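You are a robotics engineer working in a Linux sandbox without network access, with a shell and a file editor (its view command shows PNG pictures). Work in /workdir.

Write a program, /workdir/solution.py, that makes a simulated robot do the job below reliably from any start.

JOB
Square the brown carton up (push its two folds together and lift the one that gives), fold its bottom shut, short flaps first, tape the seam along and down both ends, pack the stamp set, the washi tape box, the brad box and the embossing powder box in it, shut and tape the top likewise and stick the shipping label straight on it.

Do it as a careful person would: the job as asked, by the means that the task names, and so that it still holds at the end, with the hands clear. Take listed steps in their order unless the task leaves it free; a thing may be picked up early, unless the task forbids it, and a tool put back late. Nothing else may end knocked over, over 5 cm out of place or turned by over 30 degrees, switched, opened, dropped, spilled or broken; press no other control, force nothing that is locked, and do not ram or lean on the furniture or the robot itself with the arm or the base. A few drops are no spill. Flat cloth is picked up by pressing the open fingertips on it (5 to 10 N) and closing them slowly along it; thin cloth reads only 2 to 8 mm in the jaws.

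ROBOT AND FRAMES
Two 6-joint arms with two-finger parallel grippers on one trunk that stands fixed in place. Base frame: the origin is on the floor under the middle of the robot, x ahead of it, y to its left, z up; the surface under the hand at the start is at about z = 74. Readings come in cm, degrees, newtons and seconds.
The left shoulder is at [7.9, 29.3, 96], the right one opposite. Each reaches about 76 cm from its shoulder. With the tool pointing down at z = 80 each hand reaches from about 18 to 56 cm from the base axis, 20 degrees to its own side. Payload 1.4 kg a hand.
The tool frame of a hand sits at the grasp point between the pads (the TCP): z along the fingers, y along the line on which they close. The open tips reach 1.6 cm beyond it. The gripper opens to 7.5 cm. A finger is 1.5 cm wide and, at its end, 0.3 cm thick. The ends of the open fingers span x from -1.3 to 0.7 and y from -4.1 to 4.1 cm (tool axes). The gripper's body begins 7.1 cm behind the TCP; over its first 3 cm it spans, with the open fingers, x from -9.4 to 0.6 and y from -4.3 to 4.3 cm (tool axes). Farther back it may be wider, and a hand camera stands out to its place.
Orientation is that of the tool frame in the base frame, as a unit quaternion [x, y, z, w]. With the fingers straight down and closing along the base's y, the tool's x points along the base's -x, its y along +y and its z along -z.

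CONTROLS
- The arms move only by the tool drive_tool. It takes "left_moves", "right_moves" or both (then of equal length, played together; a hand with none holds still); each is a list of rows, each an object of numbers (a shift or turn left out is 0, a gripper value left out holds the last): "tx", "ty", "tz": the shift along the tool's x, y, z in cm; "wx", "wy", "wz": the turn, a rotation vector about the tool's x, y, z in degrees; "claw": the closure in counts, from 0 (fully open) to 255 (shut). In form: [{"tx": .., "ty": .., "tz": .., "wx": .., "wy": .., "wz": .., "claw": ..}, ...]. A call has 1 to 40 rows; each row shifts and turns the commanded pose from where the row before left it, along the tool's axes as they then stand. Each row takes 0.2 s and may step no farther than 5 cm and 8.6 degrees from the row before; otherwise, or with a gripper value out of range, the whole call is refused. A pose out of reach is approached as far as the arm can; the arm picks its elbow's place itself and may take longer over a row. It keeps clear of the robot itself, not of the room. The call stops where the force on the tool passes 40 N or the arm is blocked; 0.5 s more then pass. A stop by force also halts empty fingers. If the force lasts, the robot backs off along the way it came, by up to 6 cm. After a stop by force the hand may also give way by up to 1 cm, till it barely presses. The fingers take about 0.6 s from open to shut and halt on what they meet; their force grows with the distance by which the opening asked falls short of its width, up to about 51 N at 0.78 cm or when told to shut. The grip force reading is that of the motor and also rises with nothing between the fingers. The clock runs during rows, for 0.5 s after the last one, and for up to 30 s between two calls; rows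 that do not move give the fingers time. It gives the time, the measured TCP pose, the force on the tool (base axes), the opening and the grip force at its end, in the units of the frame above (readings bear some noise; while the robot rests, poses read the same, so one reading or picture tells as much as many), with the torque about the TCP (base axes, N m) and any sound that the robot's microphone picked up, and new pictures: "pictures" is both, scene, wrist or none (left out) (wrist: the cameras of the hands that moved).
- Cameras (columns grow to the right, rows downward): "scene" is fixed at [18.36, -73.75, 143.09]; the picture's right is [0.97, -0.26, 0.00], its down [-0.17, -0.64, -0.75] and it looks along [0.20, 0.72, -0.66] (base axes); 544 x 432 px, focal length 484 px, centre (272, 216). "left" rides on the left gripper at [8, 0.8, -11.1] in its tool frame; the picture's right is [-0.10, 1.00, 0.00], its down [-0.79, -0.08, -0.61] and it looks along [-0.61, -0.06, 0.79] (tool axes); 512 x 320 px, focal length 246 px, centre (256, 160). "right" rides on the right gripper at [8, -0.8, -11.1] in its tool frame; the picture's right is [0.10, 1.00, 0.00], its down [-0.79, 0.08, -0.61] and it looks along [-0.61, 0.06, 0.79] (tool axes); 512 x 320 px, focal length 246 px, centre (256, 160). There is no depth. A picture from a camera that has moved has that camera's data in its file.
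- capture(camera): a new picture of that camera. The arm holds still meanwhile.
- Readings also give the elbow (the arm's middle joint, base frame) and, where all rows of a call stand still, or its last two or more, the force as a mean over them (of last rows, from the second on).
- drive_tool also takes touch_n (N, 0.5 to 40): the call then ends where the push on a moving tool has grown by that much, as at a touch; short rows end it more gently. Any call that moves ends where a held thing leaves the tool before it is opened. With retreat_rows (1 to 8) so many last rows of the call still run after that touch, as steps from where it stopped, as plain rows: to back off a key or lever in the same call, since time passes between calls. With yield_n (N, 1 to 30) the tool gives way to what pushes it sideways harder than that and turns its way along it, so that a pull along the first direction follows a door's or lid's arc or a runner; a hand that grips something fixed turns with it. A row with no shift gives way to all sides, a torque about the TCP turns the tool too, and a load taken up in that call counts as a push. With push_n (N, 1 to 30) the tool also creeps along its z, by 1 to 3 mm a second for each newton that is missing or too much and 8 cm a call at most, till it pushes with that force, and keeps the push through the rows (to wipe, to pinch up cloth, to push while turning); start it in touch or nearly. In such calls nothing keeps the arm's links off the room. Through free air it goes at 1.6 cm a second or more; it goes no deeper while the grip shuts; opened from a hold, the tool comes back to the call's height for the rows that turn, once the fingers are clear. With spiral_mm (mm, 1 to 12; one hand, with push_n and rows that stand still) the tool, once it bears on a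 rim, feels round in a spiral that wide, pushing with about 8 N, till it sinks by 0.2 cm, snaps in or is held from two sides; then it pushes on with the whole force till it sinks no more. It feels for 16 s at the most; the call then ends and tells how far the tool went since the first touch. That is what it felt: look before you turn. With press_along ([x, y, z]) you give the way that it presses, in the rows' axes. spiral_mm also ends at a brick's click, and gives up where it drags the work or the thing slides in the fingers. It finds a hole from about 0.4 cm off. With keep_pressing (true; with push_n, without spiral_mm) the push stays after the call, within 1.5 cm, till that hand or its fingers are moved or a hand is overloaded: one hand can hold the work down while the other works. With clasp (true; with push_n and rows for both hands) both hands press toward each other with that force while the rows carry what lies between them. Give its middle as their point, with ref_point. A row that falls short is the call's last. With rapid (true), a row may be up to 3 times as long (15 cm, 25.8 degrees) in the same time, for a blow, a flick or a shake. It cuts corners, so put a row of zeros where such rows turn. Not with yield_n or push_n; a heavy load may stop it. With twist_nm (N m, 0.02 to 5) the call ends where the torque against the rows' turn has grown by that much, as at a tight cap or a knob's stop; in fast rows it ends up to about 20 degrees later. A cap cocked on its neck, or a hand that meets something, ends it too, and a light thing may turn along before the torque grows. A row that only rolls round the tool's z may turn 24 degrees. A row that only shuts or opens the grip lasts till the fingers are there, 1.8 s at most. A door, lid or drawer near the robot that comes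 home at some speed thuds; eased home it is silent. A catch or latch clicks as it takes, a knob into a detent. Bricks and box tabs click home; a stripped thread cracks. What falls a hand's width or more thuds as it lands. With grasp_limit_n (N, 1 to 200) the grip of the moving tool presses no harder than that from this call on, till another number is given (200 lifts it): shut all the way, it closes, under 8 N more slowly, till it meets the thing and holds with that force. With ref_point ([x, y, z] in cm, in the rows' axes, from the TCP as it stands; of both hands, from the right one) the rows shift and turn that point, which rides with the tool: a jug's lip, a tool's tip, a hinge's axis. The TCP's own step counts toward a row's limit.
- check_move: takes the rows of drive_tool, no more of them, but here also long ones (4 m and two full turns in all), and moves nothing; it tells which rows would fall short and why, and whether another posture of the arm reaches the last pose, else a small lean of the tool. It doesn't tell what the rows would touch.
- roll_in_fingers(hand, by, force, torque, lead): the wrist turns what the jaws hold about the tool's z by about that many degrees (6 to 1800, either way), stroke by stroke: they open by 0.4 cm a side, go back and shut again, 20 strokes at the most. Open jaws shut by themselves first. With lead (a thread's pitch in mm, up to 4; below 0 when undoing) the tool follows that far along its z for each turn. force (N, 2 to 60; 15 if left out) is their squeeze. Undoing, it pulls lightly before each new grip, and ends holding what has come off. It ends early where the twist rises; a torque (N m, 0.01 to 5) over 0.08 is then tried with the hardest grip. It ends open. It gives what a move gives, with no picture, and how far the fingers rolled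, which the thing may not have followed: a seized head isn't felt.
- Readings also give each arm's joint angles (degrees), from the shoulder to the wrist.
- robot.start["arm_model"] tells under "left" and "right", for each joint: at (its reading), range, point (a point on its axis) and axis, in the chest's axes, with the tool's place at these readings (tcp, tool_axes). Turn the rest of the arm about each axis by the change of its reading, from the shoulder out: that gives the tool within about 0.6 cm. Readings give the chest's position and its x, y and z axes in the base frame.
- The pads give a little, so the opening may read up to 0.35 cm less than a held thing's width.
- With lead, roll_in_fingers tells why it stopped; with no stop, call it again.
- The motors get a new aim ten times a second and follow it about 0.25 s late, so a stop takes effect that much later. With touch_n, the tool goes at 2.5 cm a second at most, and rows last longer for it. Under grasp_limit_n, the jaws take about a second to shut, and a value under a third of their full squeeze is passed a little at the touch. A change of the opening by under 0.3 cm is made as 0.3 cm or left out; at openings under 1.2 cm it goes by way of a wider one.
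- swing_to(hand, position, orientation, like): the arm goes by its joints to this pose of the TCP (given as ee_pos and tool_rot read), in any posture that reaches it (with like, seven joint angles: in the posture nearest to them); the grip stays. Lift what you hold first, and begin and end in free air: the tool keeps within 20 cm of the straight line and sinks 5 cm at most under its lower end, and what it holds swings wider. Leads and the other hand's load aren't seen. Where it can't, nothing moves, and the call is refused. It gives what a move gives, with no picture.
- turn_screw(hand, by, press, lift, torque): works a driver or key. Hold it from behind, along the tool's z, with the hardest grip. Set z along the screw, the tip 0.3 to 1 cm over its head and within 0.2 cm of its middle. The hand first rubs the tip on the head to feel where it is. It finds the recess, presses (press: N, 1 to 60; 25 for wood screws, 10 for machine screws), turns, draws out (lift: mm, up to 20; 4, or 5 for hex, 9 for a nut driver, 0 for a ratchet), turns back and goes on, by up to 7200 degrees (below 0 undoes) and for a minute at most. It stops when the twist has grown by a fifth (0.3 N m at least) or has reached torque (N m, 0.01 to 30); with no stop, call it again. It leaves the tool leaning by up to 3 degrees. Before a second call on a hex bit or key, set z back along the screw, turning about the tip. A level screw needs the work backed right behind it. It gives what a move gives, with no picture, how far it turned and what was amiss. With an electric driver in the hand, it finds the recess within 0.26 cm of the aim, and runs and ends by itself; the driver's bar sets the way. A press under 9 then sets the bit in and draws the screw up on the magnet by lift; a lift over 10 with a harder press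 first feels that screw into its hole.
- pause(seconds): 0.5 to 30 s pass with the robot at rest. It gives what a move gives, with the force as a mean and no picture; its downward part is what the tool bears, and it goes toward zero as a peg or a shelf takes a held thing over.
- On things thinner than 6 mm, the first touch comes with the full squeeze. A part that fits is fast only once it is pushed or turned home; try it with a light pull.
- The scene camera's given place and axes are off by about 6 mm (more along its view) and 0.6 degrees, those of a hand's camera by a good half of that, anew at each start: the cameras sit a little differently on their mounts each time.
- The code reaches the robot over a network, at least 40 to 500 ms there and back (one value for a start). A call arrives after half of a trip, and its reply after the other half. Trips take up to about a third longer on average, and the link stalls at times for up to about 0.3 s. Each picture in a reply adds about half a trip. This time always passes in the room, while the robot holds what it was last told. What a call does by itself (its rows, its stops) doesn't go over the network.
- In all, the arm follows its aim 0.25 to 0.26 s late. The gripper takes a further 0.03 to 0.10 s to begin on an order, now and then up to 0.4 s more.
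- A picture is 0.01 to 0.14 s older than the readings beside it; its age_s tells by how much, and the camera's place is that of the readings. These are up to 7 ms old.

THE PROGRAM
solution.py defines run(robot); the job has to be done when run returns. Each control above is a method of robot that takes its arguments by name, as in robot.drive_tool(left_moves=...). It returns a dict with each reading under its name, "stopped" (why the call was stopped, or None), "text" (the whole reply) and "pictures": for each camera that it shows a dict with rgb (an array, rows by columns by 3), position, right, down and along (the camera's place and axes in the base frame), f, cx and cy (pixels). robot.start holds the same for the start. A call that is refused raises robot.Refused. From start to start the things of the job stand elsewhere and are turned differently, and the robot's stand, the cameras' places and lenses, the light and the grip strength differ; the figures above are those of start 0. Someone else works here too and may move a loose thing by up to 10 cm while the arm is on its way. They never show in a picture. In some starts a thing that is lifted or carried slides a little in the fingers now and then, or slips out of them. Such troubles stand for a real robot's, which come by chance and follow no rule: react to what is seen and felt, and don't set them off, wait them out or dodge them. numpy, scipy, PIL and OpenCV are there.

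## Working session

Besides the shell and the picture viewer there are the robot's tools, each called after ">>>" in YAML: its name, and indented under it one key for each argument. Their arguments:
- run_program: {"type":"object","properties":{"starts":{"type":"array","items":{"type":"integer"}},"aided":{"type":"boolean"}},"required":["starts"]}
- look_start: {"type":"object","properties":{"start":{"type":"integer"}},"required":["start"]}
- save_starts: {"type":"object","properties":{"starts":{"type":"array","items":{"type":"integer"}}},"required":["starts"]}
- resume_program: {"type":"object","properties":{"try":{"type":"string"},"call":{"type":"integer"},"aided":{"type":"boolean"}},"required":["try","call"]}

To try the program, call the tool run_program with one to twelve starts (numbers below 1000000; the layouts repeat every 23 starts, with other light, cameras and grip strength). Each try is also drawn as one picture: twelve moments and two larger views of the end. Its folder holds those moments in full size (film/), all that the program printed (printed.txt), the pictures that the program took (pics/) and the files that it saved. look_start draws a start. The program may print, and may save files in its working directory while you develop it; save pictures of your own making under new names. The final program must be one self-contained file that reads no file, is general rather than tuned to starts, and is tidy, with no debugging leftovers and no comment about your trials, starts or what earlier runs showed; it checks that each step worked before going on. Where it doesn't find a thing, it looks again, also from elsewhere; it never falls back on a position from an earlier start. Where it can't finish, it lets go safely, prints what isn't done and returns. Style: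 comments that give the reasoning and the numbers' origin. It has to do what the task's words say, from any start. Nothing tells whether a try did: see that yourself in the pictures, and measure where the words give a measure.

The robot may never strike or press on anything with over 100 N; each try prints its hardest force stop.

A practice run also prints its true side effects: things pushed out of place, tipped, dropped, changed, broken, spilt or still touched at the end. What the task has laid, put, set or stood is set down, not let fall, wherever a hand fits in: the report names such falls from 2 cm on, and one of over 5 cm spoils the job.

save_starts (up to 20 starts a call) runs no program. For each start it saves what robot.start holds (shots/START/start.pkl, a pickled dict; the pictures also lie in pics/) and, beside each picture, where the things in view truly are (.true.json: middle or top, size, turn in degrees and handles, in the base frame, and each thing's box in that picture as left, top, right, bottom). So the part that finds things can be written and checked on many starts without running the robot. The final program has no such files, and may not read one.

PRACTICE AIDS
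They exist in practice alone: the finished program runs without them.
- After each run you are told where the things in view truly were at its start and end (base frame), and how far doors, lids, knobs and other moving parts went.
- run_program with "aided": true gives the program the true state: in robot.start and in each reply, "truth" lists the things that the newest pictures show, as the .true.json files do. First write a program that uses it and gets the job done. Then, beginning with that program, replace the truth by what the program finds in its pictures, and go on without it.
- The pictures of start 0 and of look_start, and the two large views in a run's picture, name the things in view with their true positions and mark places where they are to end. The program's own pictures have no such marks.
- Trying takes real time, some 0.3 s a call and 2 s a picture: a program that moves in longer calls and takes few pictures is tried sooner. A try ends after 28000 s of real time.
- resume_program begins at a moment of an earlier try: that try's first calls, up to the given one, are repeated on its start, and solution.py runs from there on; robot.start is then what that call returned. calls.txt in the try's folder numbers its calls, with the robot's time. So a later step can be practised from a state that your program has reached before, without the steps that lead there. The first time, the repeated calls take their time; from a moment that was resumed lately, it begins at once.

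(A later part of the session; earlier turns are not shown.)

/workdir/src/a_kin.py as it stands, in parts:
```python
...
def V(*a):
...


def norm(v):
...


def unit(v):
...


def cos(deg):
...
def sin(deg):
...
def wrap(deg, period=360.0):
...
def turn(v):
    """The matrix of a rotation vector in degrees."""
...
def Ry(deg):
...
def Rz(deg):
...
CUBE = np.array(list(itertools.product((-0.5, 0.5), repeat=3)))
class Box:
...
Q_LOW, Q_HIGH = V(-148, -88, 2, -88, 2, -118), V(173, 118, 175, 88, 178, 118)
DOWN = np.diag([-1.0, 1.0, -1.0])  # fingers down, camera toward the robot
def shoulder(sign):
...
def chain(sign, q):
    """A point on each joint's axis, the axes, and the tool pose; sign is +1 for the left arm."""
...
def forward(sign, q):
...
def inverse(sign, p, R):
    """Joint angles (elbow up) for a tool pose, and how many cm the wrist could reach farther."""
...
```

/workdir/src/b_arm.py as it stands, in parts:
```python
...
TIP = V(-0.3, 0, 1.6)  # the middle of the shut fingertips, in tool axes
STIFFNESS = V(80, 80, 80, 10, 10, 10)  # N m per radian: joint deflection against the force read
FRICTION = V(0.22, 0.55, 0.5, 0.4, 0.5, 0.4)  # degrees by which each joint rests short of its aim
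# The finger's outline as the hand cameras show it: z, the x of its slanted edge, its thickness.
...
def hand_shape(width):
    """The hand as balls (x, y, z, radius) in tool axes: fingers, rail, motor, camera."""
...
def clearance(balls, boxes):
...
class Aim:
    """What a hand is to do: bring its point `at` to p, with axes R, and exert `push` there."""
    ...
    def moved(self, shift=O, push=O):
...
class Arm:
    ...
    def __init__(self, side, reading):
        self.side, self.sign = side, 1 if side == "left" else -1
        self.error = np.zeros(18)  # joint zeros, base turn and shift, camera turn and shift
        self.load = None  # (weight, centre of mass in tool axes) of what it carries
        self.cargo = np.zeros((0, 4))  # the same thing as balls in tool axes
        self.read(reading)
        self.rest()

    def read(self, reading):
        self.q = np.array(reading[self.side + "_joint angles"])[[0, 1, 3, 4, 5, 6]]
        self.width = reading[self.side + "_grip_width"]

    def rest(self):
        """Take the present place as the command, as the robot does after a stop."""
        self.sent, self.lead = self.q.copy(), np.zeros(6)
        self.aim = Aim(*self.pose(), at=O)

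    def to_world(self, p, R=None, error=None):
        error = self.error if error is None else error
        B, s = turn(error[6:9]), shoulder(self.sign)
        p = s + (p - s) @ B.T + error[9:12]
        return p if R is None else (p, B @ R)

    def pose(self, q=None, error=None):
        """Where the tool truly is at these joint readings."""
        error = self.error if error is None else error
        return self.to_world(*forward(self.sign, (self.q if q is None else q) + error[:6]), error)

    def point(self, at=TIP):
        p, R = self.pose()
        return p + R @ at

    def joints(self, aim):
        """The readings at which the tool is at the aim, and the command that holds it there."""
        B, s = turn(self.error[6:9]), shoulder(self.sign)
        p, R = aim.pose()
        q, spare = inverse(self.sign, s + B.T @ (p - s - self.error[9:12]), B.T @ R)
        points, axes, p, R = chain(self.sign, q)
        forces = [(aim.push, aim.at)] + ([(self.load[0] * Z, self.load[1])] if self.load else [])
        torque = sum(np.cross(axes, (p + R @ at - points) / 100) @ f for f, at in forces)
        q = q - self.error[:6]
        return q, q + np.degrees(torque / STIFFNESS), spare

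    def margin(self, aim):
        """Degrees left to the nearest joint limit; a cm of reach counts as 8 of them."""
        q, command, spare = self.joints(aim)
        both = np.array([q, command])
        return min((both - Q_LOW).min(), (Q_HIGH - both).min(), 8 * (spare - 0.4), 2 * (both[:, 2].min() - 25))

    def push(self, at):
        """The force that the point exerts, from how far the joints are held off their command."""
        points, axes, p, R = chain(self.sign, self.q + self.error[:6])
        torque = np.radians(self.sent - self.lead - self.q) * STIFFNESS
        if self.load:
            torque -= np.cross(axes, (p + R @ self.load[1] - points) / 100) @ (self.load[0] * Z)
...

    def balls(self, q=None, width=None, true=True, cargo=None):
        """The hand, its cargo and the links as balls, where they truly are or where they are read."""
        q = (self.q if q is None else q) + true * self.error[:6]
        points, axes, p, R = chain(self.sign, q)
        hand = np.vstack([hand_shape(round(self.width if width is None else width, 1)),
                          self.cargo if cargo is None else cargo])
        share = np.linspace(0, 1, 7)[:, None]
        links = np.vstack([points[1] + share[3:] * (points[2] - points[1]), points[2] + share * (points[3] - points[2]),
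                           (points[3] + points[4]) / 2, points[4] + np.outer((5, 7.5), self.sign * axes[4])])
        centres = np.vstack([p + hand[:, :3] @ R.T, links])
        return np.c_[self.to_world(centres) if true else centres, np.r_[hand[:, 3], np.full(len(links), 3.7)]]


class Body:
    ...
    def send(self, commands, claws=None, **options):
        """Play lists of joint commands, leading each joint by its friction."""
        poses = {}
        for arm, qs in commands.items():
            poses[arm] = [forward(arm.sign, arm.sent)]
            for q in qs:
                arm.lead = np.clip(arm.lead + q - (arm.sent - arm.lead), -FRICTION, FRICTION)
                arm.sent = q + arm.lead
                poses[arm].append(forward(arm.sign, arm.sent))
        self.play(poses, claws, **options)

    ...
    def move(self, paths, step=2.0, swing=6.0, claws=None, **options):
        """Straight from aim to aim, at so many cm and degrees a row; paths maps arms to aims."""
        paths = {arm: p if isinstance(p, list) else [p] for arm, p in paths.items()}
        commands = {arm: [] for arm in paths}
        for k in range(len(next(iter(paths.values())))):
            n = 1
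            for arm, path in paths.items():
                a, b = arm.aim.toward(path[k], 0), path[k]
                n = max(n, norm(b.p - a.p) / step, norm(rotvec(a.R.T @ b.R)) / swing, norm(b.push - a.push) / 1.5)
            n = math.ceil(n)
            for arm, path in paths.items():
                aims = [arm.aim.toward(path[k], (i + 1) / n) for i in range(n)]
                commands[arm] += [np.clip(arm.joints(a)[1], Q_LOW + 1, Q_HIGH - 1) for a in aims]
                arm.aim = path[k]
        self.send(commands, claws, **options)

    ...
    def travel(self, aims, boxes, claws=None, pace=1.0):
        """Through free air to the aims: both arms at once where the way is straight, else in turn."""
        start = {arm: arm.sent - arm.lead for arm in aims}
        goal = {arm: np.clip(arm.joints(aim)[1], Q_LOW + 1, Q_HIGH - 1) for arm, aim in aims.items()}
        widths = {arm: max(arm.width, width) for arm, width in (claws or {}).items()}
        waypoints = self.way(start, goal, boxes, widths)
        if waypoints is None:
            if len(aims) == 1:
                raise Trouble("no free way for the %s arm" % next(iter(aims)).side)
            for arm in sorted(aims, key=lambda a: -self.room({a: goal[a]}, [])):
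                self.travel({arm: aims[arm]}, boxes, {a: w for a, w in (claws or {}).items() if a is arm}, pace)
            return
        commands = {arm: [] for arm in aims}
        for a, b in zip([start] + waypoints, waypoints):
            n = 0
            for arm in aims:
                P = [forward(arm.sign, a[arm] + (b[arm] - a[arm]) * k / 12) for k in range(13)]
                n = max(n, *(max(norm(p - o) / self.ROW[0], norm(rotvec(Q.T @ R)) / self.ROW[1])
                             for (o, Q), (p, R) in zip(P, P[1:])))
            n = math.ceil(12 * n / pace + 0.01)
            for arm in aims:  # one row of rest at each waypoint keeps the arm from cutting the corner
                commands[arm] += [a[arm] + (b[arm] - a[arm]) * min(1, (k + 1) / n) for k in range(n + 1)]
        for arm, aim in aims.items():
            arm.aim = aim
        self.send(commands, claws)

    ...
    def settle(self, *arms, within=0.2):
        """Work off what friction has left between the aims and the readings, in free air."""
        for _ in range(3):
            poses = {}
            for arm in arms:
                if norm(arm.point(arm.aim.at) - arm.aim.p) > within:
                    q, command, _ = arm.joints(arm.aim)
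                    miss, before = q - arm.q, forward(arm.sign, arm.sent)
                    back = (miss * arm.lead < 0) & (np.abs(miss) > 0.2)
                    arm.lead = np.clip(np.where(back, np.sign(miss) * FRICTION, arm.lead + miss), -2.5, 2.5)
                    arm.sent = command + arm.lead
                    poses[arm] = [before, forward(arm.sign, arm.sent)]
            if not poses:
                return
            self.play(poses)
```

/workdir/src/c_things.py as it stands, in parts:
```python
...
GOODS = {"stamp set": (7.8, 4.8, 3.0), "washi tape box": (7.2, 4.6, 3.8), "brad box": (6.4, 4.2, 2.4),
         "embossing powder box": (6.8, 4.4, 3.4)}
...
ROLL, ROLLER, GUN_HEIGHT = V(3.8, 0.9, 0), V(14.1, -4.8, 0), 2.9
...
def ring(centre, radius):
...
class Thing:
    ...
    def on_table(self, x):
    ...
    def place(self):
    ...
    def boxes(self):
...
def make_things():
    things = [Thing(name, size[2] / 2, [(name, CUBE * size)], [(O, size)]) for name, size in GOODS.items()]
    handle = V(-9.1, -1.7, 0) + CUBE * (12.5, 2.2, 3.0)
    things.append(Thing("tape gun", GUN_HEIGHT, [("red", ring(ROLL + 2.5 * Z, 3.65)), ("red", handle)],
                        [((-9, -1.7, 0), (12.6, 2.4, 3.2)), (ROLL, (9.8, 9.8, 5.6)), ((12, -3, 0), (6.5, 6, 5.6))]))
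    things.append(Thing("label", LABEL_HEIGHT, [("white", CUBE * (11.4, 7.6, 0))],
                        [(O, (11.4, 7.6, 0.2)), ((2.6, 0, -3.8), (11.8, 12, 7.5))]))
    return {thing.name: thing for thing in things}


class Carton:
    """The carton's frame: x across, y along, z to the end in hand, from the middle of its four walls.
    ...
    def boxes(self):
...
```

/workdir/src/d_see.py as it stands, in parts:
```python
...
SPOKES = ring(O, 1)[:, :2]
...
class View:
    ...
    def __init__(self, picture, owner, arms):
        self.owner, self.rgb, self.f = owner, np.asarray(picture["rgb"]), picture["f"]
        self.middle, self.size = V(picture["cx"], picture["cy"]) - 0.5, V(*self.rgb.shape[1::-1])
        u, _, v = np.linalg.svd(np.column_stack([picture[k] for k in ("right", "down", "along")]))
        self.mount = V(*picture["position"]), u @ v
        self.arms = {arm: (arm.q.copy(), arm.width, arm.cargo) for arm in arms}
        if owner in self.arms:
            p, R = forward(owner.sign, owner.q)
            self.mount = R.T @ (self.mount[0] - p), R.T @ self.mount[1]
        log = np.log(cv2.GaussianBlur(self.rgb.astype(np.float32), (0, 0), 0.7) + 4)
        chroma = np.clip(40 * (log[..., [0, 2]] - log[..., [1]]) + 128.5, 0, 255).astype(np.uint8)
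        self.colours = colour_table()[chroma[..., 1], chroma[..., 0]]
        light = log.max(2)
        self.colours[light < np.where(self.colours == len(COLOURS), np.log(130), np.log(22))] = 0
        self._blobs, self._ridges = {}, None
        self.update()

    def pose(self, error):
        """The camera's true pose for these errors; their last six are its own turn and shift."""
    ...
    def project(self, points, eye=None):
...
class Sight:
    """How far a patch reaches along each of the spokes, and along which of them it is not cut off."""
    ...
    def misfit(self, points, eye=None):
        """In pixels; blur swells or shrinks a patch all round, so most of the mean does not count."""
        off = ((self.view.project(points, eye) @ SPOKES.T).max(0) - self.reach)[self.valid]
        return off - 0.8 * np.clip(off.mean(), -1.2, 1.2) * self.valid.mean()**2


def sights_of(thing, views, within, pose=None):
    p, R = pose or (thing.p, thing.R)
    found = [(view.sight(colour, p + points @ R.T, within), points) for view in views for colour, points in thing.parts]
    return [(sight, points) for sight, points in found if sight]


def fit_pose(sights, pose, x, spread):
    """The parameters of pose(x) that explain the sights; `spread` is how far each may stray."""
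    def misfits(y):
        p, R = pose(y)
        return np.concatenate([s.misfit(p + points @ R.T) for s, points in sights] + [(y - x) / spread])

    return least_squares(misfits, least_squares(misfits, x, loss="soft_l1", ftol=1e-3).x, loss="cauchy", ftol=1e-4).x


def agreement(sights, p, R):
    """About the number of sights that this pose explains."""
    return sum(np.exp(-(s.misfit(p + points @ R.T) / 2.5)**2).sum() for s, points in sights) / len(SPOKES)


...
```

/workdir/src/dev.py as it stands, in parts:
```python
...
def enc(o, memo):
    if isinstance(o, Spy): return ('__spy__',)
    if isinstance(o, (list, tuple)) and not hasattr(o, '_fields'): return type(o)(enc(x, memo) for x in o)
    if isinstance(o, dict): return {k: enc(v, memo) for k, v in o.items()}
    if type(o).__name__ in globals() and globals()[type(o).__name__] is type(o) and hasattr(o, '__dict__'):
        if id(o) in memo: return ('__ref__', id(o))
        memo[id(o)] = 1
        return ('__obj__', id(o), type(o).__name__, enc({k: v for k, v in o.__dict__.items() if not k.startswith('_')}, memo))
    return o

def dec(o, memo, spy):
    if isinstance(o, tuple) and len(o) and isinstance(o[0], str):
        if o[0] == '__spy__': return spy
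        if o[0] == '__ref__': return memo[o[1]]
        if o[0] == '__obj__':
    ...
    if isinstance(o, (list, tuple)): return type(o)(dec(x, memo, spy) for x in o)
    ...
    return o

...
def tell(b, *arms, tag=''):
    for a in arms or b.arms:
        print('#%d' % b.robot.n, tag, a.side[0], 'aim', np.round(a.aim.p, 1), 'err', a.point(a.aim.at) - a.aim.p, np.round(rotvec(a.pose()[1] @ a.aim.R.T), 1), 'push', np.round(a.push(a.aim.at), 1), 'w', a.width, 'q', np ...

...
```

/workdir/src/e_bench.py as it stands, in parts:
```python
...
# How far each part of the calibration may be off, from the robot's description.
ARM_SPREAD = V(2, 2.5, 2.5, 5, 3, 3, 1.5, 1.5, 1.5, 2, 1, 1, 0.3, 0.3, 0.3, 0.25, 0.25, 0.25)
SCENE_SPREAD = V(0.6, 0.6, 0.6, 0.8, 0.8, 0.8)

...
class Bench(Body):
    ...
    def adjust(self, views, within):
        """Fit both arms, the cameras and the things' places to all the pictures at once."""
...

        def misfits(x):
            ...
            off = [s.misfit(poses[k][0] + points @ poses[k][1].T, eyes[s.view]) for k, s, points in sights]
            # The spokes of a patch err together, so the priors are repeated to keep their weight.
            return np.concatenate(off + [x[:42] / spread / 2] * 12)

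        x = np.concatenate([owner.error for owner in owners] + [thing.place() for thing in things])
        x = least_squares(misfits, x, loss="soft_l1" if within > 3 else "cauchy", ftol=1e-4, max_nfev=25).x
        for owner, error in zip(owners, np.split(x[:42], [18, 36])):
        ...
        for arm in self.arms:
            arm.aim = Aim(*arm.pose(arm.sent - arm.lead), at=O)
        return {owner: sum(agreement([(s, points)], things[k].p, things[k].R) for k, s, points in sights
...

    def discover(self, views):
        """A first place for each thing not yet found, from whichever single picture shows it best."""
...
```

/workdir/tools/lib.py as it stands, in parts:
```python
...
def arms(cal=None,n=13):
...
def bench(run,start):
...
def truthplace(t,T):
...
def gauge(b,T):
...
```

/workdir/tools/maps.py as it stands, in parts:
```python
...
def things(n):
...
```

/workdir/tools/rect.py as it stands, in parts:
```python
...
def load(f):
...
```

```bash
cd /workdir; sed -i "s/return {k: enc(v, memo) for k, v in o.items()}/return ('__dict__', [(enc(k, memo), enc(v, memo)) for k, v in o.items()])/; s/        if o\[0\] == '__ref__'/        if o[0] == '__dict__': return {dec(k, memo, spy): dec(v, memo, spy) for k, v in o[1]}\n&/; s/print('\\\\n'.join(\[''\] \* 40), '.')/pass/" src/dev.py
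cat > /tmp/t.py <<'E'
exec(open('/workdir/tools/lib.py').read())
def m(self,points,eye=None):
    off=((self.view.project(points,eye)@SPOKES.T).max(0)-self.reach)[self.valid]-1.0
    return off-off.mean()*self.valid.all()
Sight.misfit=m
data=[]
for run,st in ((62,13),(63,2),(63,4),(63,17)):
    b,vs,T=bench(run,st)
    for t in b.things.values(): t.p,t.R=t.on_table(truthplace(t,T))
    for w in (9,3): b.adjust(vs,w)
    for a in b.arms:
        S=[]
        for t in b.things.values():
            P,R=t.on_table(truthplace(t,T))
            S+=[(s.view.arms[a][0],s.view.mount,s.view.f,s.view.middle,s.reach,P+p@R.T,t.name) for s,p in sights_of(t,vs,2.5) if s.view.owner is a and s.valid.all() and p is t.parts[0][1]]
        data.append((st,a.sign,a.error,S))
pickle.dump(data,open('/tmp/d.pkl','wb'))
E
python /tmp/t.py
cat > /tmp/t2.py <<'E'
exec(open('/workdir/tools/lib.py').read())
data=pickle.load(open('/tmp/d.pkl','rb'))
def cam(sign,q,mount,x):
    pts,ax,p,R=chain(sign,q)
    # gravity torque shapes
    com=[(pts[2]+pts[3])/2,pts[3],p-R[:,2]*12-R[:,0]*3.5]; tq=np.zeros(6)
    for c,w,n in zip(com,(8,6,8),(3,3,6)): tq[:n]+=(np.cross(ax,(c-pts)/100)@(-w*Z))[:n]
    q=q+x[:6]+x[18:24]*tq+x[24:30]*(q-V(20,15,100,55,85,10))/100
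    pts,ax,p,R=chain(sign,q); p=p+x[30]*unit(pts[2]-pts[1])+x[31]*unit(pts[3]-pts[2])+x[32]*unit(pts[4]-pts[3])
    B,s=turn(x[6:9]),shoulder(sign); p=s+B@(p-s)+x[9:12]; R=B@R
    return p+R@(mount[0]+x[15:18]),R@turn(x[12:15])@mount[1]
def res(x,sign,S):
    r=[];C={}
    for q,mo,f,mid,reach,P,n in S:
        if id(mo) not in C: C[id(mo)]=cam(sign,q,mo,x)
        p,R=C[id(mo)]; d=(P-p)@R; u=d[:,:2]/d[:,2:]*f*(1+x[33])+mid
        r.append(((u@SPOKES.T).max(0)-reach)@SPOKES/12)
    return np.concatenate(r)
for st,sign,e,S in data:
    for name,g,k,l,fz,cz in (('base',0,0,0,0,.2),('camz',0,0,0,0,2),('grav',1,0,0,0,.2),('gain',0,2,0,0,.2),('link',0,0,.5,0,.2),('f',0,0,0,.03,.2)):
        sg=np.r_[ARM_SPREAD[:12],[.2]*5,cz,[g]*6,[k]*6,[l]*3,fz]+1e-5
        s=least_squares(lambda x:np.r_[res(x,sign,S),.6*x/sg],np.r_[e[:12],np.zeros(22)],x_scale=sg,ftol=1e-4); x=s.x
        print(st,sign,len(S),name,'rms %.2f cost %.1f'%(s.fun[:-34].std(),s.cost),{'base':x[:18],'camz':x[15:18],'grav':x[18:24],'gain':x[24:30],'link':x[30:33],'f':x[33:]*100}[name].round(1))
E
python /tmp/t2.py
```

```text
13 1 30 base rms 0.66 cost 15.7 [ 0.5 -0.3  1.4  4.  -0.4 -0.3 -0.2 -0.9 -0.3  2.4  0.5 -0.8 -0.1  0.2 -0.1 -0.2  0.3 -0.5]
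13 1 30 camz rms 0.65 cost 14.4 [-0.2  0.3 -0.6]
13 1 30 grav rms 0.58 cost 12.4 [-0.  -0.   0.3  0.4  1.9 -0.3]
13 1 30 gain rms 0.59 cost 12.1 [ 0.1 -0.8 -0.5 -1.3 -1.4 -0. ]
13 1 30 link rms 0.66 cost 15.0 [0.3 0.2 0.1]
13 1 30 f rms 0.66 cost 15.0 [-0.9]
13 -1 18 base rms 0.67 cost 10.7 [-0.   2.1 -0.7 -5.  -0.6  1.8 -0.4 -2.1 -0.  -2.4 -0.1 -0.3 -0.1 -0.4 -0.   0.   0.1 -0.5]
13 -1 18 camz rms 0.67 cost 9.5 [ 0.   0.1 -0.6]
13 -1 18 grav rms 0.42 cost 5.4 [-0.   0.   0.1  0.7  2.1 -0.3]
13 -1 18 gain rms 0.32 cost 4.3 [-0.1 -1.7 -1.  -1.1 -1.3 -0.2]
13 -1 18 link rms 0.56 cost 8.6 [ 0.1 -0.1  0.3]
13 -1 18 f rms 0.67 cost 10.2 [-0.8]
2 1 51 base rms 0.69 cost 25.0 [-0.1  0.2  0.7 -1.   0.1  1.7  0.3 -1.   0.  -0.2  0.  -0.4  0.3 -0.   0.   0.1 -0.1 -0. ]
2 1 51 camz rms 0.69 cost 25.0 [ 0.1 -0.1 -0. ]
2 1 51 grav rms 0.60 cost 19.9 [ 0.   0.1 -0.   0.8  1.  -1. ]
2 1 51 gain rms 0.66 cost 23.0 [-0.3 -0.1 -0.3 -0.3  0.   0.1]
2 1 51 link rms 0.65 cost 22.4 [-0.  -0.3 -0.1]
2 1 51 f rms 0.69 cost 24.7 [-0.4]
2 -1 39 base rms 0.73 cost 24.8 [ 0.2  0.6  0.2 -3.9  1.2  2.4 -0.1 -0.5  0.1 -1.3 -0.   0.2 -0.5 -0.   0.   0.5 -0.2 -0.5]
2 -1 39 camz rms 0.73 cost 23.4 [ 0.5 -0.2 -0.6]
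2 -1 39 grav rms 0.63 cost 18.7 [ 0.   0.1 -0.   1.   1.1  0.1]
2 -1 39 gain rms 0.64 cost 19.2 [-0.3 -0.5 -1.  -1.4 -0.7 -0.1]
2 -1 39 link rms 0.67 cost 21.6 [-0.2 -0.2 -0.2]
2 -1 39 f rms 0.71 cost 21.6 [-1.9]
4 1 53 base rms 0.70 cost 28.9 [-0.2  1.2  0.2  2.3 -0.6  1.2  0.1 -1.2  0.1  0.9  0.3 -0.5 -0.  -0.5  0.1  0.2 -0.3 -0.3]
4 1 53 camz rms 0.70 cost 28.5 [ 0.2 -0.3 -0.3]
4 1 53 grav rms 0.67 cost 25.9 [-0.   0.   0.   0.7  0.6 -0.4]
4 1 53 gain rms 0.59 cost 22.0 [-0.1 -1.5 -2.3 -2.1 -0.5 -0.1]
4 1 53 link rms 0.68 cost 27.7 [-0.3 -0.2 -0.2]
4 1 53 f rms 0.70 cost 28.8 [-0.3]
4 -1 43 base rms 0.70 cost 21.7 [ 0.4  1.9  0.1  0.2  1.  -0.7 -0.  -2.2  0.2  0.4 -0.2 -0.6 -0.1  0.  -0.   0.1  0.1 -0.2]
4 -1 43 camz rms 0.69 cost 21.5 [ 0.1  0.1 -0.2]
4 -1 43 grav rms 0.62 cost 17.8 [ 0.   0.1 -0.1  0.8  1.   0. ]
4 -1 43 gain rms 0.61 cost 17.0 [-0.1 -0.3 -1.1 -1.3 -0.6 -0. ]
4 -1 43 link rms 0.61 cost 17.4 [-0.4 -0.2 -0.3]
4 -1 43 f rms 0.69 cost 21.3 [-0.6]
17 1 52 base rms 0.63 cost 22.0 [ 0.1  0.8 -0.2  0.   0.5 -0.7 -0.6 -0.9 -0.1 -0.1  0.2 -0.7  0.1 -0.3  0.   0.2 -0.1 -0.3]
17 1 52 camz rms 0.63 cost 21.7 [ 0.2 -0.1 -0.3]
17 1 52 grav rms 0.57 cost 17.7 [ 0.   0.   0.   0.6  1.6 -0.3]
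17 1 52 gain rms 0.60 cost 19.7 [-0.2 -0.3 -0.3 -0.4 -0.5 -0. ]
17 1 52 link rms 0.61 cost 21.0 [ 0.  -0.1  0.1]
17 1 52 f rms 0.63 cost 21.7 [-0.4]
17 -1 38 base rms 0.80 cost 25.7 [-0.4  1.6 -0.1 -0.3 -2.5  1.5 -0.4 -1.3 -0.2 -0.1 -0.3 -0.1  0.3 -0.2  0.1  0.1 -0.2 -0.1]
17 -1 38 camz rms 0.80 cost 25.6 [ 0.1 -0.2 -0.1]
17 -1 38 grav rms 0.71 cost 20.6 [-0.   0.1  0.2  0.7  0.6  0.2]
17 -1 38 gain rms 0.68 cost 19.2 [ 0.3 -0.7 -1.6 -1.4 -0.5 -0.3]
17 -1 38 link rms 0.76 cost 23.5 [-0.1 -0.3 -0.2]
17 -1 38 f rms 0.80 cost 25.7 [-0.2]
```

```bash
cd /workdir; cat > /tmp/t2.py <<'E'
exec(open('/workdir/tools/lib.py').read())
data=pickle.load(open('/tmp/d.pkl','rb'))
def tqs(sign,q):
    pts,ax,p,R=chain(sign,q); com=[(pts[2]+pts[3])/2,pts[3],p-R[:,2]*12-R[:,0]*3.5]; tq=np.zeros(6)
    for c,w,n in zip(com,(8,6,8),(3,3,6)): tq[:n]+=(np.cross(ax,(c-pts)/100)@(-w*Z))[:n]
    return tq
def res(x,sign,S):
    r=[];C={}
    for q,mo,f,mid,reach,P,n in S:
        if id(mo) not in C:
            tq=tqs(sign,q); p,R=forward(sign,q+x[:6]+x[18:24]*tq+x[24:30]*np.tanh(tq/.05)+x[30:36]*(q-V(20,15,100,55,85,10))/100)
            B,s=turn(x[6:9]),shoulder(sign); p=s+B@(p-s)+x[9:12]; R=B@R
            C[id(mo)]=p+R@(mo[0]+x[15:18]),R@turn(x[12:15])@mo[1]
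        p,R=C[id(mo)]; d=(P-p)@R; u=d[:,:2]/d[:,2:]*f+mid
        r.append(((u@SPOKES.T).max(0)-reach)@SPOKES/12)
    return np.concatenate(r)
sg=np.r_[ARM_SPREAD[:12],[.2]*6]; L=[]
for st,sign,e,S in data:
    x0=np.r_[e[:12],np.zeros(24)]; r0=res(x0,sign,S); J=np.array([(res(x0+.01*d,sign,S)-r0)/.01 for d in np.eye(36)]).T; L.append((r0-J@x0,J))
for name,g in (('none',(0,0,0)),('flex',(1,0,0)),('lash',(0,1,0)),('gain',(0,0,2)),('flex+lash',(1,1,0)),('all',(1,1,2))):
    n=len(L); A=[];y=[]
    for k,(r,J) in enumerate(L):
        M=np.zeros((len(r),18*n+18)); M[:,18*k:18*k+18]=J[:,:18]; M[:,-18:]=J[:,18:]; A.append(M); y.append(-r)
    S_=np.r_[np.tile(sg,n),np.repeat(g,6)+1e-6]; A=np.vstack(A); y=np.concatenate(y)
    x=np.linalg.lstsq(np.vstack([A,np.diag(.5/S_)]),np.r_[y,0*S_],rcond=None)[0]
    print(name,'rms %.3f'%(A@x-y).std(),x[-18:].round(2),'camz',x[:-18].reshape(n,18)[:,17].round(1))
print(x[:-18].reshape(n,18).std(0).round(1))
E
python /tmp/t2.py
```

```text
none rms 0.701 [-0.  0.  0.  0.  0. -0. -0.  0.  0.  0.  0. -0. -0.  0. -0.  0. -0. -0.] camz [-0.5 -0.5 -0.  -0.5 -0.3 -0.2 -0.2 -0.1]
flex rms 0.645 [-0.    0.08  0.03  0.75  1.34 -1.43  0.   -0.    0.    0.    0.   -0.   -0.   -0.   -0.    0.   -0.   -0.  ] camz [-0.5 -0.3  0.1 -0.4 -0.1 -0.  -0.1  0.2]
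lash rms 0.683 [ 0.    0.    0.    0.    0.    0.    0.    0.51  0.14  0.08  0.11 -0.02 -0.    0.   -0.    0.   -0.   -0.  ] camz [-0.4 -0.4  0.1 -0.4 -0.2 -0.1 -0.2  0. ]
gain rms 0.657 [-0.    0.    0.    0.   -0.   -0.    0.    0.    0.    0.    0.   -0.   -0.17 -0.67 -0.93 -0.91 -0.49 -0.02] camz [-0.6 -0.4 -0.1 -0.5 -0.2 -0.1 -0.3  0. ]
flex+lash rms 0.638 [-0.    0.08  0.03  0.62  1.04  0.13 -0.   -0.12  0.29  0.05  0.07 -0.14 -0.   -0.   -0.    0.   -0.   -0.  ] camz [-0.5 -0.3  0.1 -0.4 -0.2 -0.  -0.1  0.2]
all rms 0.609 [ 0.    0.19 -0.05  0.57 -0.85  0.19 -0.   -0.29  0.4   0.06  0.08 -0.26 -0.15 -1.49 -0.33 -0.35 -1.24 -0.09] camz [-0.4 -0.2  0.1 -0.3 -0.1  0.  -0.1  0.2]
[0.3 0.4 0.5 2.6 1.1 1.2 0.3 0.5 0.1 1.3 0.2 0.4 0.2 0.2 0.  0.2 0.2 0.2]
```

```bash
cd /workdir; python - <<'E'
s=open('src/b_arm.py').read()
s=s.replace('''FRICTION = V(''','''FLEX = V(0, 0.08, 0.05, 0.75, 1, 1)  # degrees per N m that the readings miss: pictures against readings
FRICTION = V(''')
a=s.index('    def read(self'); b=s.index('    def to_world')
s=s[:a]+'''    def read(self, reading):
        self.reading = np.array(reading[self.side + "_joint angles"])[[0, 1, 3, 4, 5, 6]]
        self.width = reading[self.side + "_grip_width"]
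        self.q = self.reading + FLEX * sum(self.torques(self.reading, self.aim))

    def rest(self):
        """Take the present place as the command, as the robot does after a stop."""
        self.sent, self.lead = self.reading.copy(), np.zeros(6)
        self.aim = Aim(*self.pose(), at=O)

    def torques(self, q, aim):
        """The joint torques from the arm's own weight, and from the load and the aim's push."""
        points, axes, p, R = chain(self.sign, q + self.error[:6])

        def torque(place, force):
            return np.cross(axes, (place - points) / 100) @ force

        links = torque((points[2] + 2.5 * points[3]) / 3.5, -14 * Z) * (np.arange(6) < 3)
        outside = torque(p + R @ aim.at, -aim.push)
        if self.load:
            outside += torque(p + R @ self.load[1], -self.load[0] * Z)
        return links + torque(p + R @ V(-3.5, 0, -12), -8 * Z), outside

    def command(self, q, aim):
        """The motors bear the arm's own weight, but yield to anything more."""
        own, outside = self.torques(q, aim)
        return q - FLEX * (own + outside) - np.degrees(outside / STIFFNESS)

'''+s[b:]
s=s.replace('''        self.read(reading)
        self.rest()
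''','''        self.aim = Aim(O, DOWN)
        self.read(reading)
        self.rest()
''')
a=s.index('    def joints(self'); b=s.index('    def balls(self')
s=s[:a]+'''    def joints(self, aim):
        """The joint angles at which the tool is at the aim, and how many cm of reach are left."""
        B, s = turn(self.error[6:9]), shoulder(self.sign)
        p, R = aim.pose()
        q, spare = inverse(self.sign, s + B.T @ (p - s - self.error[9:12]), B.T @ R)
        return q - self.error[:6], spare

    def margin(self, aim):
        """Degrees left to the nearest joint limit; a cm of reach counts as 8 of them."""
        q, spare = self.joints(aim)
        both = np.array([q, self.command(q, aim) if self.load or aim.push.any() else q])
        return min((both - Q_LOW).min(), (Q_HIGH - both).min(), 8 * (spare - 0.4), 2 * (both[:, 2].min() - 25))

    def push(self):
        """The force that the aim's point exerts, from how far the joints are held off their command."""
        points, axes, p, R = chain(self.sign, self.q + self.error[:6])
        torque = np.radians(self.sent - self.lead - self.reading) * STIFFNESS + self.torques(self.q, self.aim.moved())[1]
        weight = 1 / (FRICTION * STIFFNESS)
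        J = np.cross(axes, (p + R @ self.aim.at - points) / 100)
        return np.linalg.lstsq(J * weight[:, None], torque * weight, rcond=None)[0]

'''+s[b:]
s=s.replace('''    def point(self, at=TIP):
        p, R = self.pose()
        return p + R @ at
''','''    def point(self):
        """Where the aim's point has got to."""
        p, R = self.pose()
        return p + R @ self.aim.at
''')
s=s.replace("commands[arm] += [np.clip(arm.joints(a)[1], Q_LOW + 1, Q_HIGH - 1) for a in aims]","commands[arm] += [arm.command(arm.joints(a)[0], a) for a in aims]")
s=s.replace("            for q in qs:\n                arm.lead","            for q in np.clip(qs, Q_LOW + 1, Q_HIGH - 1):\n                arm.lead")
s=s.replace('''        start = {arm: arm.sent - arm.lead for arm in aims}
        goal = {arm: np.clip(arm.joints(aim)[1], Q_LOW + 1, Q_HIGH - 1) for arm, aim in aims.items()}
''','''        start = {arm: arm.q for arm in aims}
        goal = {arm: np.clip(arm.joints(aim)[0], Q_LOW + 1, Q_HIGH - 1) for arm, aim in aims.items()}
''')
s=s.replace("commands[arm] += [a[arm] + (b[arm] - a[arm]) * min(1, (k + 1) / n) for k in range(n + 1)]","commands[arm] += [arm.command(a[arm] + (b[arm] - a[arm]) * min(1, (k + 1) / n), aims[arm])\n                                  for k in range(n + 1)]")
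s=s.replace('''                if norm(arm.point(arm.aim.at) - arm.aim.p) > within:
                    q, command, _ = arm.joints(arm.aim)
''','''                if norm(arm.point() - arm.aim.p) > within:
                    q = arm.joints(arm.aim)[0]
''').replace("arm.sent = command + arm.lead","arm.sent = arm.command(q, arm.aim) + arm.lead")
open('src/b_arm.py','w').write(s)
s=open('src/d_see.py').read()
s=s.replace("p, R = forward(owner.sign, owner.q)","p, R = forward(owner.sign, owner.reading)")
a=s.index('        """In pixels; blur swells'); b=s.index('def sights_of')
s=s[:a]+'''        """In pixels, large ones damped. Blur shrinks a patch by about one all round, so its size is left out."""
        off = ((self.view.project(points, eye) @ SPOKES.T).max(0) - self.reach)[self.valid] - 1
        return np.arcsinh(off - np.clip(off.mean(), -1, 1) * self.valid.all())


'''+s[b:]
s=s.replace('''return least_squares(misfits, least_squares(misfits, x, loss="soft_l1", ftol=1e-3).x, loss="cauchy", ftol=1e-4).x''','''return least_squares(misfits, x, ftol=1e-4).x''')
s=s.replace("np.exp(-(s.misfit(p + points @ R.T) / 2.5)**2)","np.exp(-(s.misfit(p + points @ R.T) / 1.7)**4)")
s=s.replace("[(y - x) / spread]","[2 * (y - x) / spread]")
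open('src/d_see.py','w').write(s)
s=open('src/e_bench.py').read()
s=s.replace('''            # The spokes of a patch err together, so the priors are repeated to keep their weight.
            return np.concatenate(off + [x[:42] / spread / 2] * 12)''','''            return np.concatenate(off + [2 * x[:42] / spread])  # the spokes of a patch err together''')
s=s.replace('loss="soft_l1" if within > 3 else "cauchy", ','')
s=s.replace("V(2, 2.5, 2.5, 5, 3, 3, 1.5, 1.5, 1.5, 2, 1, 1, 0.3, 0.3, 0.3, 0.25, 0.25, 0.25)","V(1, 1.5, 1.5, 4, 2, 2, 1, 1.5, 0.5, 2, 0.5, 0.7, 0.2, 0.2, 0.2, 0.2, 0.2, 0.15)").replace("V(0.6, 0.6, 0.6, 0.8, 0.8, 0.8)","V(0.5, 0.5, 0.5, 0.8, 0.8, 0.8)")
s=s.replace("arm.aim = Aim(*arm.pose(arm.sent - arm.lead), at=O)","arm.aim = Aim(*arm.pose(), at=O)")
open('src/e_bench.py','w').write(s)
s=open('src/dev.py').read()
s=s.replace("a.point(a.aim.at)","a.point()").replace("a.push(a.aim.at)","a.push()")
open('src/dev.py','w').write(s)
E
cat > /tmp/t.py <<'E'
exec(open('/workdir/tools/lib.py').read())
H=[[],[]]
for run,st in ((62,13),(63,2),(63,4),(63,17)):
    b,vs,T=bench(run,st); b.discover(vs[:8])
    for w in (9,4,2.5): r=b.adjust(vs,w)
    g,a=gauge(b,T); print(st,np.round(list(r.values())),'camz',b.left.error[17].round(2),b.right.error[17].round(2),*[np.r_[g(t.p)[:2]-truthplace(t,T)[:2],wrap(t.place()[2]+a-truthplace(t,T)[2],180)].round(1) for t in b.things.values()])
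    P=V(*T['red tape gun']['centre']); P=Rz(-a)@(P-g(O)); R=Rz(10-a)
    for s,p in sights_of(b.gun,vs,2): H[p is b.gun.parts[1][1]].append((s,P,R))
def shape(k,x):
    if k==0: return ring(x[:3],x[3])
    return x[:3]+np.vstack([CUBE*(x[3:6]-2*x[6]*(1-e)) for e in np.eye(3)])
for k,x0 in ((0,V(3.8,.9,2.5,3.65)),(1,V(-9.1,-1.7,0,12.5,2.2,3,.3))):
    f=lambda x:np.concatenate([np.arcsinh(((s.view.project(P+shape(k,x)@R.T)@SPOKES.T).max(0)-s.reach)[s.valid]-1) for s,P,R in H[k]])
    s=least_squares(f,x0); print(len(H[k]),s.x,f(x0).std(),s.fun.std())
E
python /tmp/t.py
```

```text
13 [42. 29. 12.] camz -0.54 -0.41 [-0.1  0.   0.1] [-0.1  0.2 -0.4] [ 0.1 -0.   0.4] [ 0.1  0.1 -0.2] [ 0.  -0.2  1. ] [-0.1 -0.1 -0.2]
2 [62. 51.  9.] camz -0.15 -0.48 [-0.1  0.1 -0.4] [-0.1  0.2 -0.3] [0.1 0.1 0. ] [ 0.1 -0.1 -0.4] [ 0.  -0.2  1.4] [0.1 0.  0.2]
4 [64. 51. 12.] camz -0.4 -0.17 [-0.1  0.1  0.2] [-0.   0.2 -0.5] [ 0.1 -0.   0.6] [ 0.   0.2 -0.6] [ 0.  -0.6  1.1] [ 0.1  0.2 -0.5]
17 [64. 48.  9.] camz -0.46 -0.02 [-0.1  0.1  0.3] [-0.1  0.2 -0.3] [ 0.  -0.  -0.3] [ 0.1  0.2 -1.1] [ 0.  -0.4  0.5] [ 0.1  0.  -0.4]
50 [3.57 0.69 2.65 3.77] 1.1036022088095567 0.7976426260228111
47 [-8.83 -2.05 -0.09 13.01  2.33  3.65  0.3 ] 1.2503306016745552 1.051412725057673
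```

```bash
cd /workdir; python - <<'E'
s=open('src/c_things.py').read()
s=s.replace('handle = V(-9.1, -1.7, 0) + CUBE * (12.5, 2.2, 3.0)','handle = V(-8.65, -1.85, -0.1) + CUBE * (12.7, 2.05, 3.35)').replace("ring(ROLL + 2.5 * Z, 3.65)","ring(ROLL + 2.65 * Z, 3.75)").replace("((-9, -1.7, 0), (12.6, 2.4, 3.2))","((-8.7, -1.8, 0), (13, 2.3, 3.6))")
open('src/c_things.py','w').write(s)
s=open('src/e_bench.py').read()
s=s.replace("0.2, 0.2, 0.2, 0.2, 0.2, 0.15)","0.2, 0.2, 0.2, 0.2, 0.2, 0.1)")
open('src/e_bench.py','w').write(s)
E
cat > /tmp/t.py <<'E'
exec(open('/workdir/tools/lib.py').read())
from scipy.optimize import differential_evolution
names=list(GOODS)
def run(spread,slots):
    c=Carton(V(0,0,74.35+4.8),np.eye(3)); c.flaps[1]=90; c.flaps[0]=(0,-spread,0,-spread); B=c.boxes()[:8]; done=[]
    for n,(sx,sy) in zip(names,slots):
        S=V(*GOODS[n]); best=[]
        for phi in range(-10,35,5):
          for tau in (0,5,10,15):
            for gx in (-2,-1,0,1,2):
                I=Ry(-np.sign(sx)*tau)@Rz(90); p=V(sx,sy,74.85+S[2]/2*cos(tau)+S[1]/2*sin(tau))
                R=I@Ry(phi)@DOWN; tip=p+I@V(gx,0,S[2]/2-1.9); o=tip-R@TIP
                h=hand_shape(round(S[1]+.9,1)); b=np.c_[o+h[:,:3]@R.T,h[:,3]]
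                cw,ci=clearance(b,B),clearance(b,done)
                best.append((min(cw,ci+.3,1.2)-.015*tau-.08*abs(gx),phi,tau,gx,cw,ci))
        print('  ',n[:5],(sx,sy),np.round(max(best),2)); done.append(Box(V(sx,sy,74.75+S[2]/2),Rz(90),S))
for sp in (0,15,28):
    print(sp); run(sp,[(2.7,-5.4),(-3,0.2+0),(-3.1,-6.4),(2.8,2.4)])
print(); run(25,[(2.7,-5.3),(-2.9,1.3),(-3.1,-6.0),(2.8,2.7)])
print(); run(25,[(-2.7,-5.3),(2.9,2.8),(3.1,-5.5),(-2.8,2.7)])
E
python /tmp/t.py
```

```text
0
   stamp (2.7, -5.4) [-0.05 25.    0.    0.   -0.05 99.  ]
   washi (-3, 0.2) [-0.15 10.   15.   -1.    0.16  0.31]
   brad  (-3.1, -6.4) [-0.16 30.    5.    0.   -0.08 -0.17]
   embos (2.8, 2.4) [-0.47  5.    0.   -2.   -0.31  0.35]
15
   stamp (2.7, -5.4) [-0.05 15.   15.    2.    0.34 99.  ]
   washi (-3, 0.2) [ 0.39  0.   15.    0.    0.61  0.83]
   brad  (-3.1, -6.4) [-0.13 25.    5.    0.   -0.06 -0.12]
   embos (2.8, 2.4) [ 0.14  0.   10.   -2.    0.49  0.15]
28
   stamp (2.7, -5.4) [ 0.19 10.   15.    2.    0.57 99.  ]
   washi (-3, 0.2) [ 0.48  0.   15.    0.    0.7   0.83]
   brad  (-3.1, -6.4) [-0.13 25.    5.    0.   -0.06 -0.12]
   embos (2.8, 2.4) [ 0.14  0.   10.   -2.    0.49  0.15]

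   stamp (2.7, -5.3) [ 0.19 10.   15.    2.    0.57 99.  ]
   washi (-2.9, 1.3) [ 0.3   0.   15.   -1.    0.6   0.83]
   brad  (-3.1, -6.0) [-0.13 25.    5.    0.   -0.06 -0.12]
   embos (2.8, 2.7) [ 0.02 -5.   10.   -2.    0.47  0.03]

   stamp (-2.7, -5.3) [ 0.19 10.   15.    2.    0.57 99.  ]
   washi (2.9, 2.8) [ 0.35 -5.   15.   -2.    0.74  1.17]
   brad  (3.1, -5.5) [-0.05 10.   15.    2.    0.38  0.03]
   embos (-2.8, 2.7) [ 0.02 -5.   10.   -2.    0.47  0.03]
```

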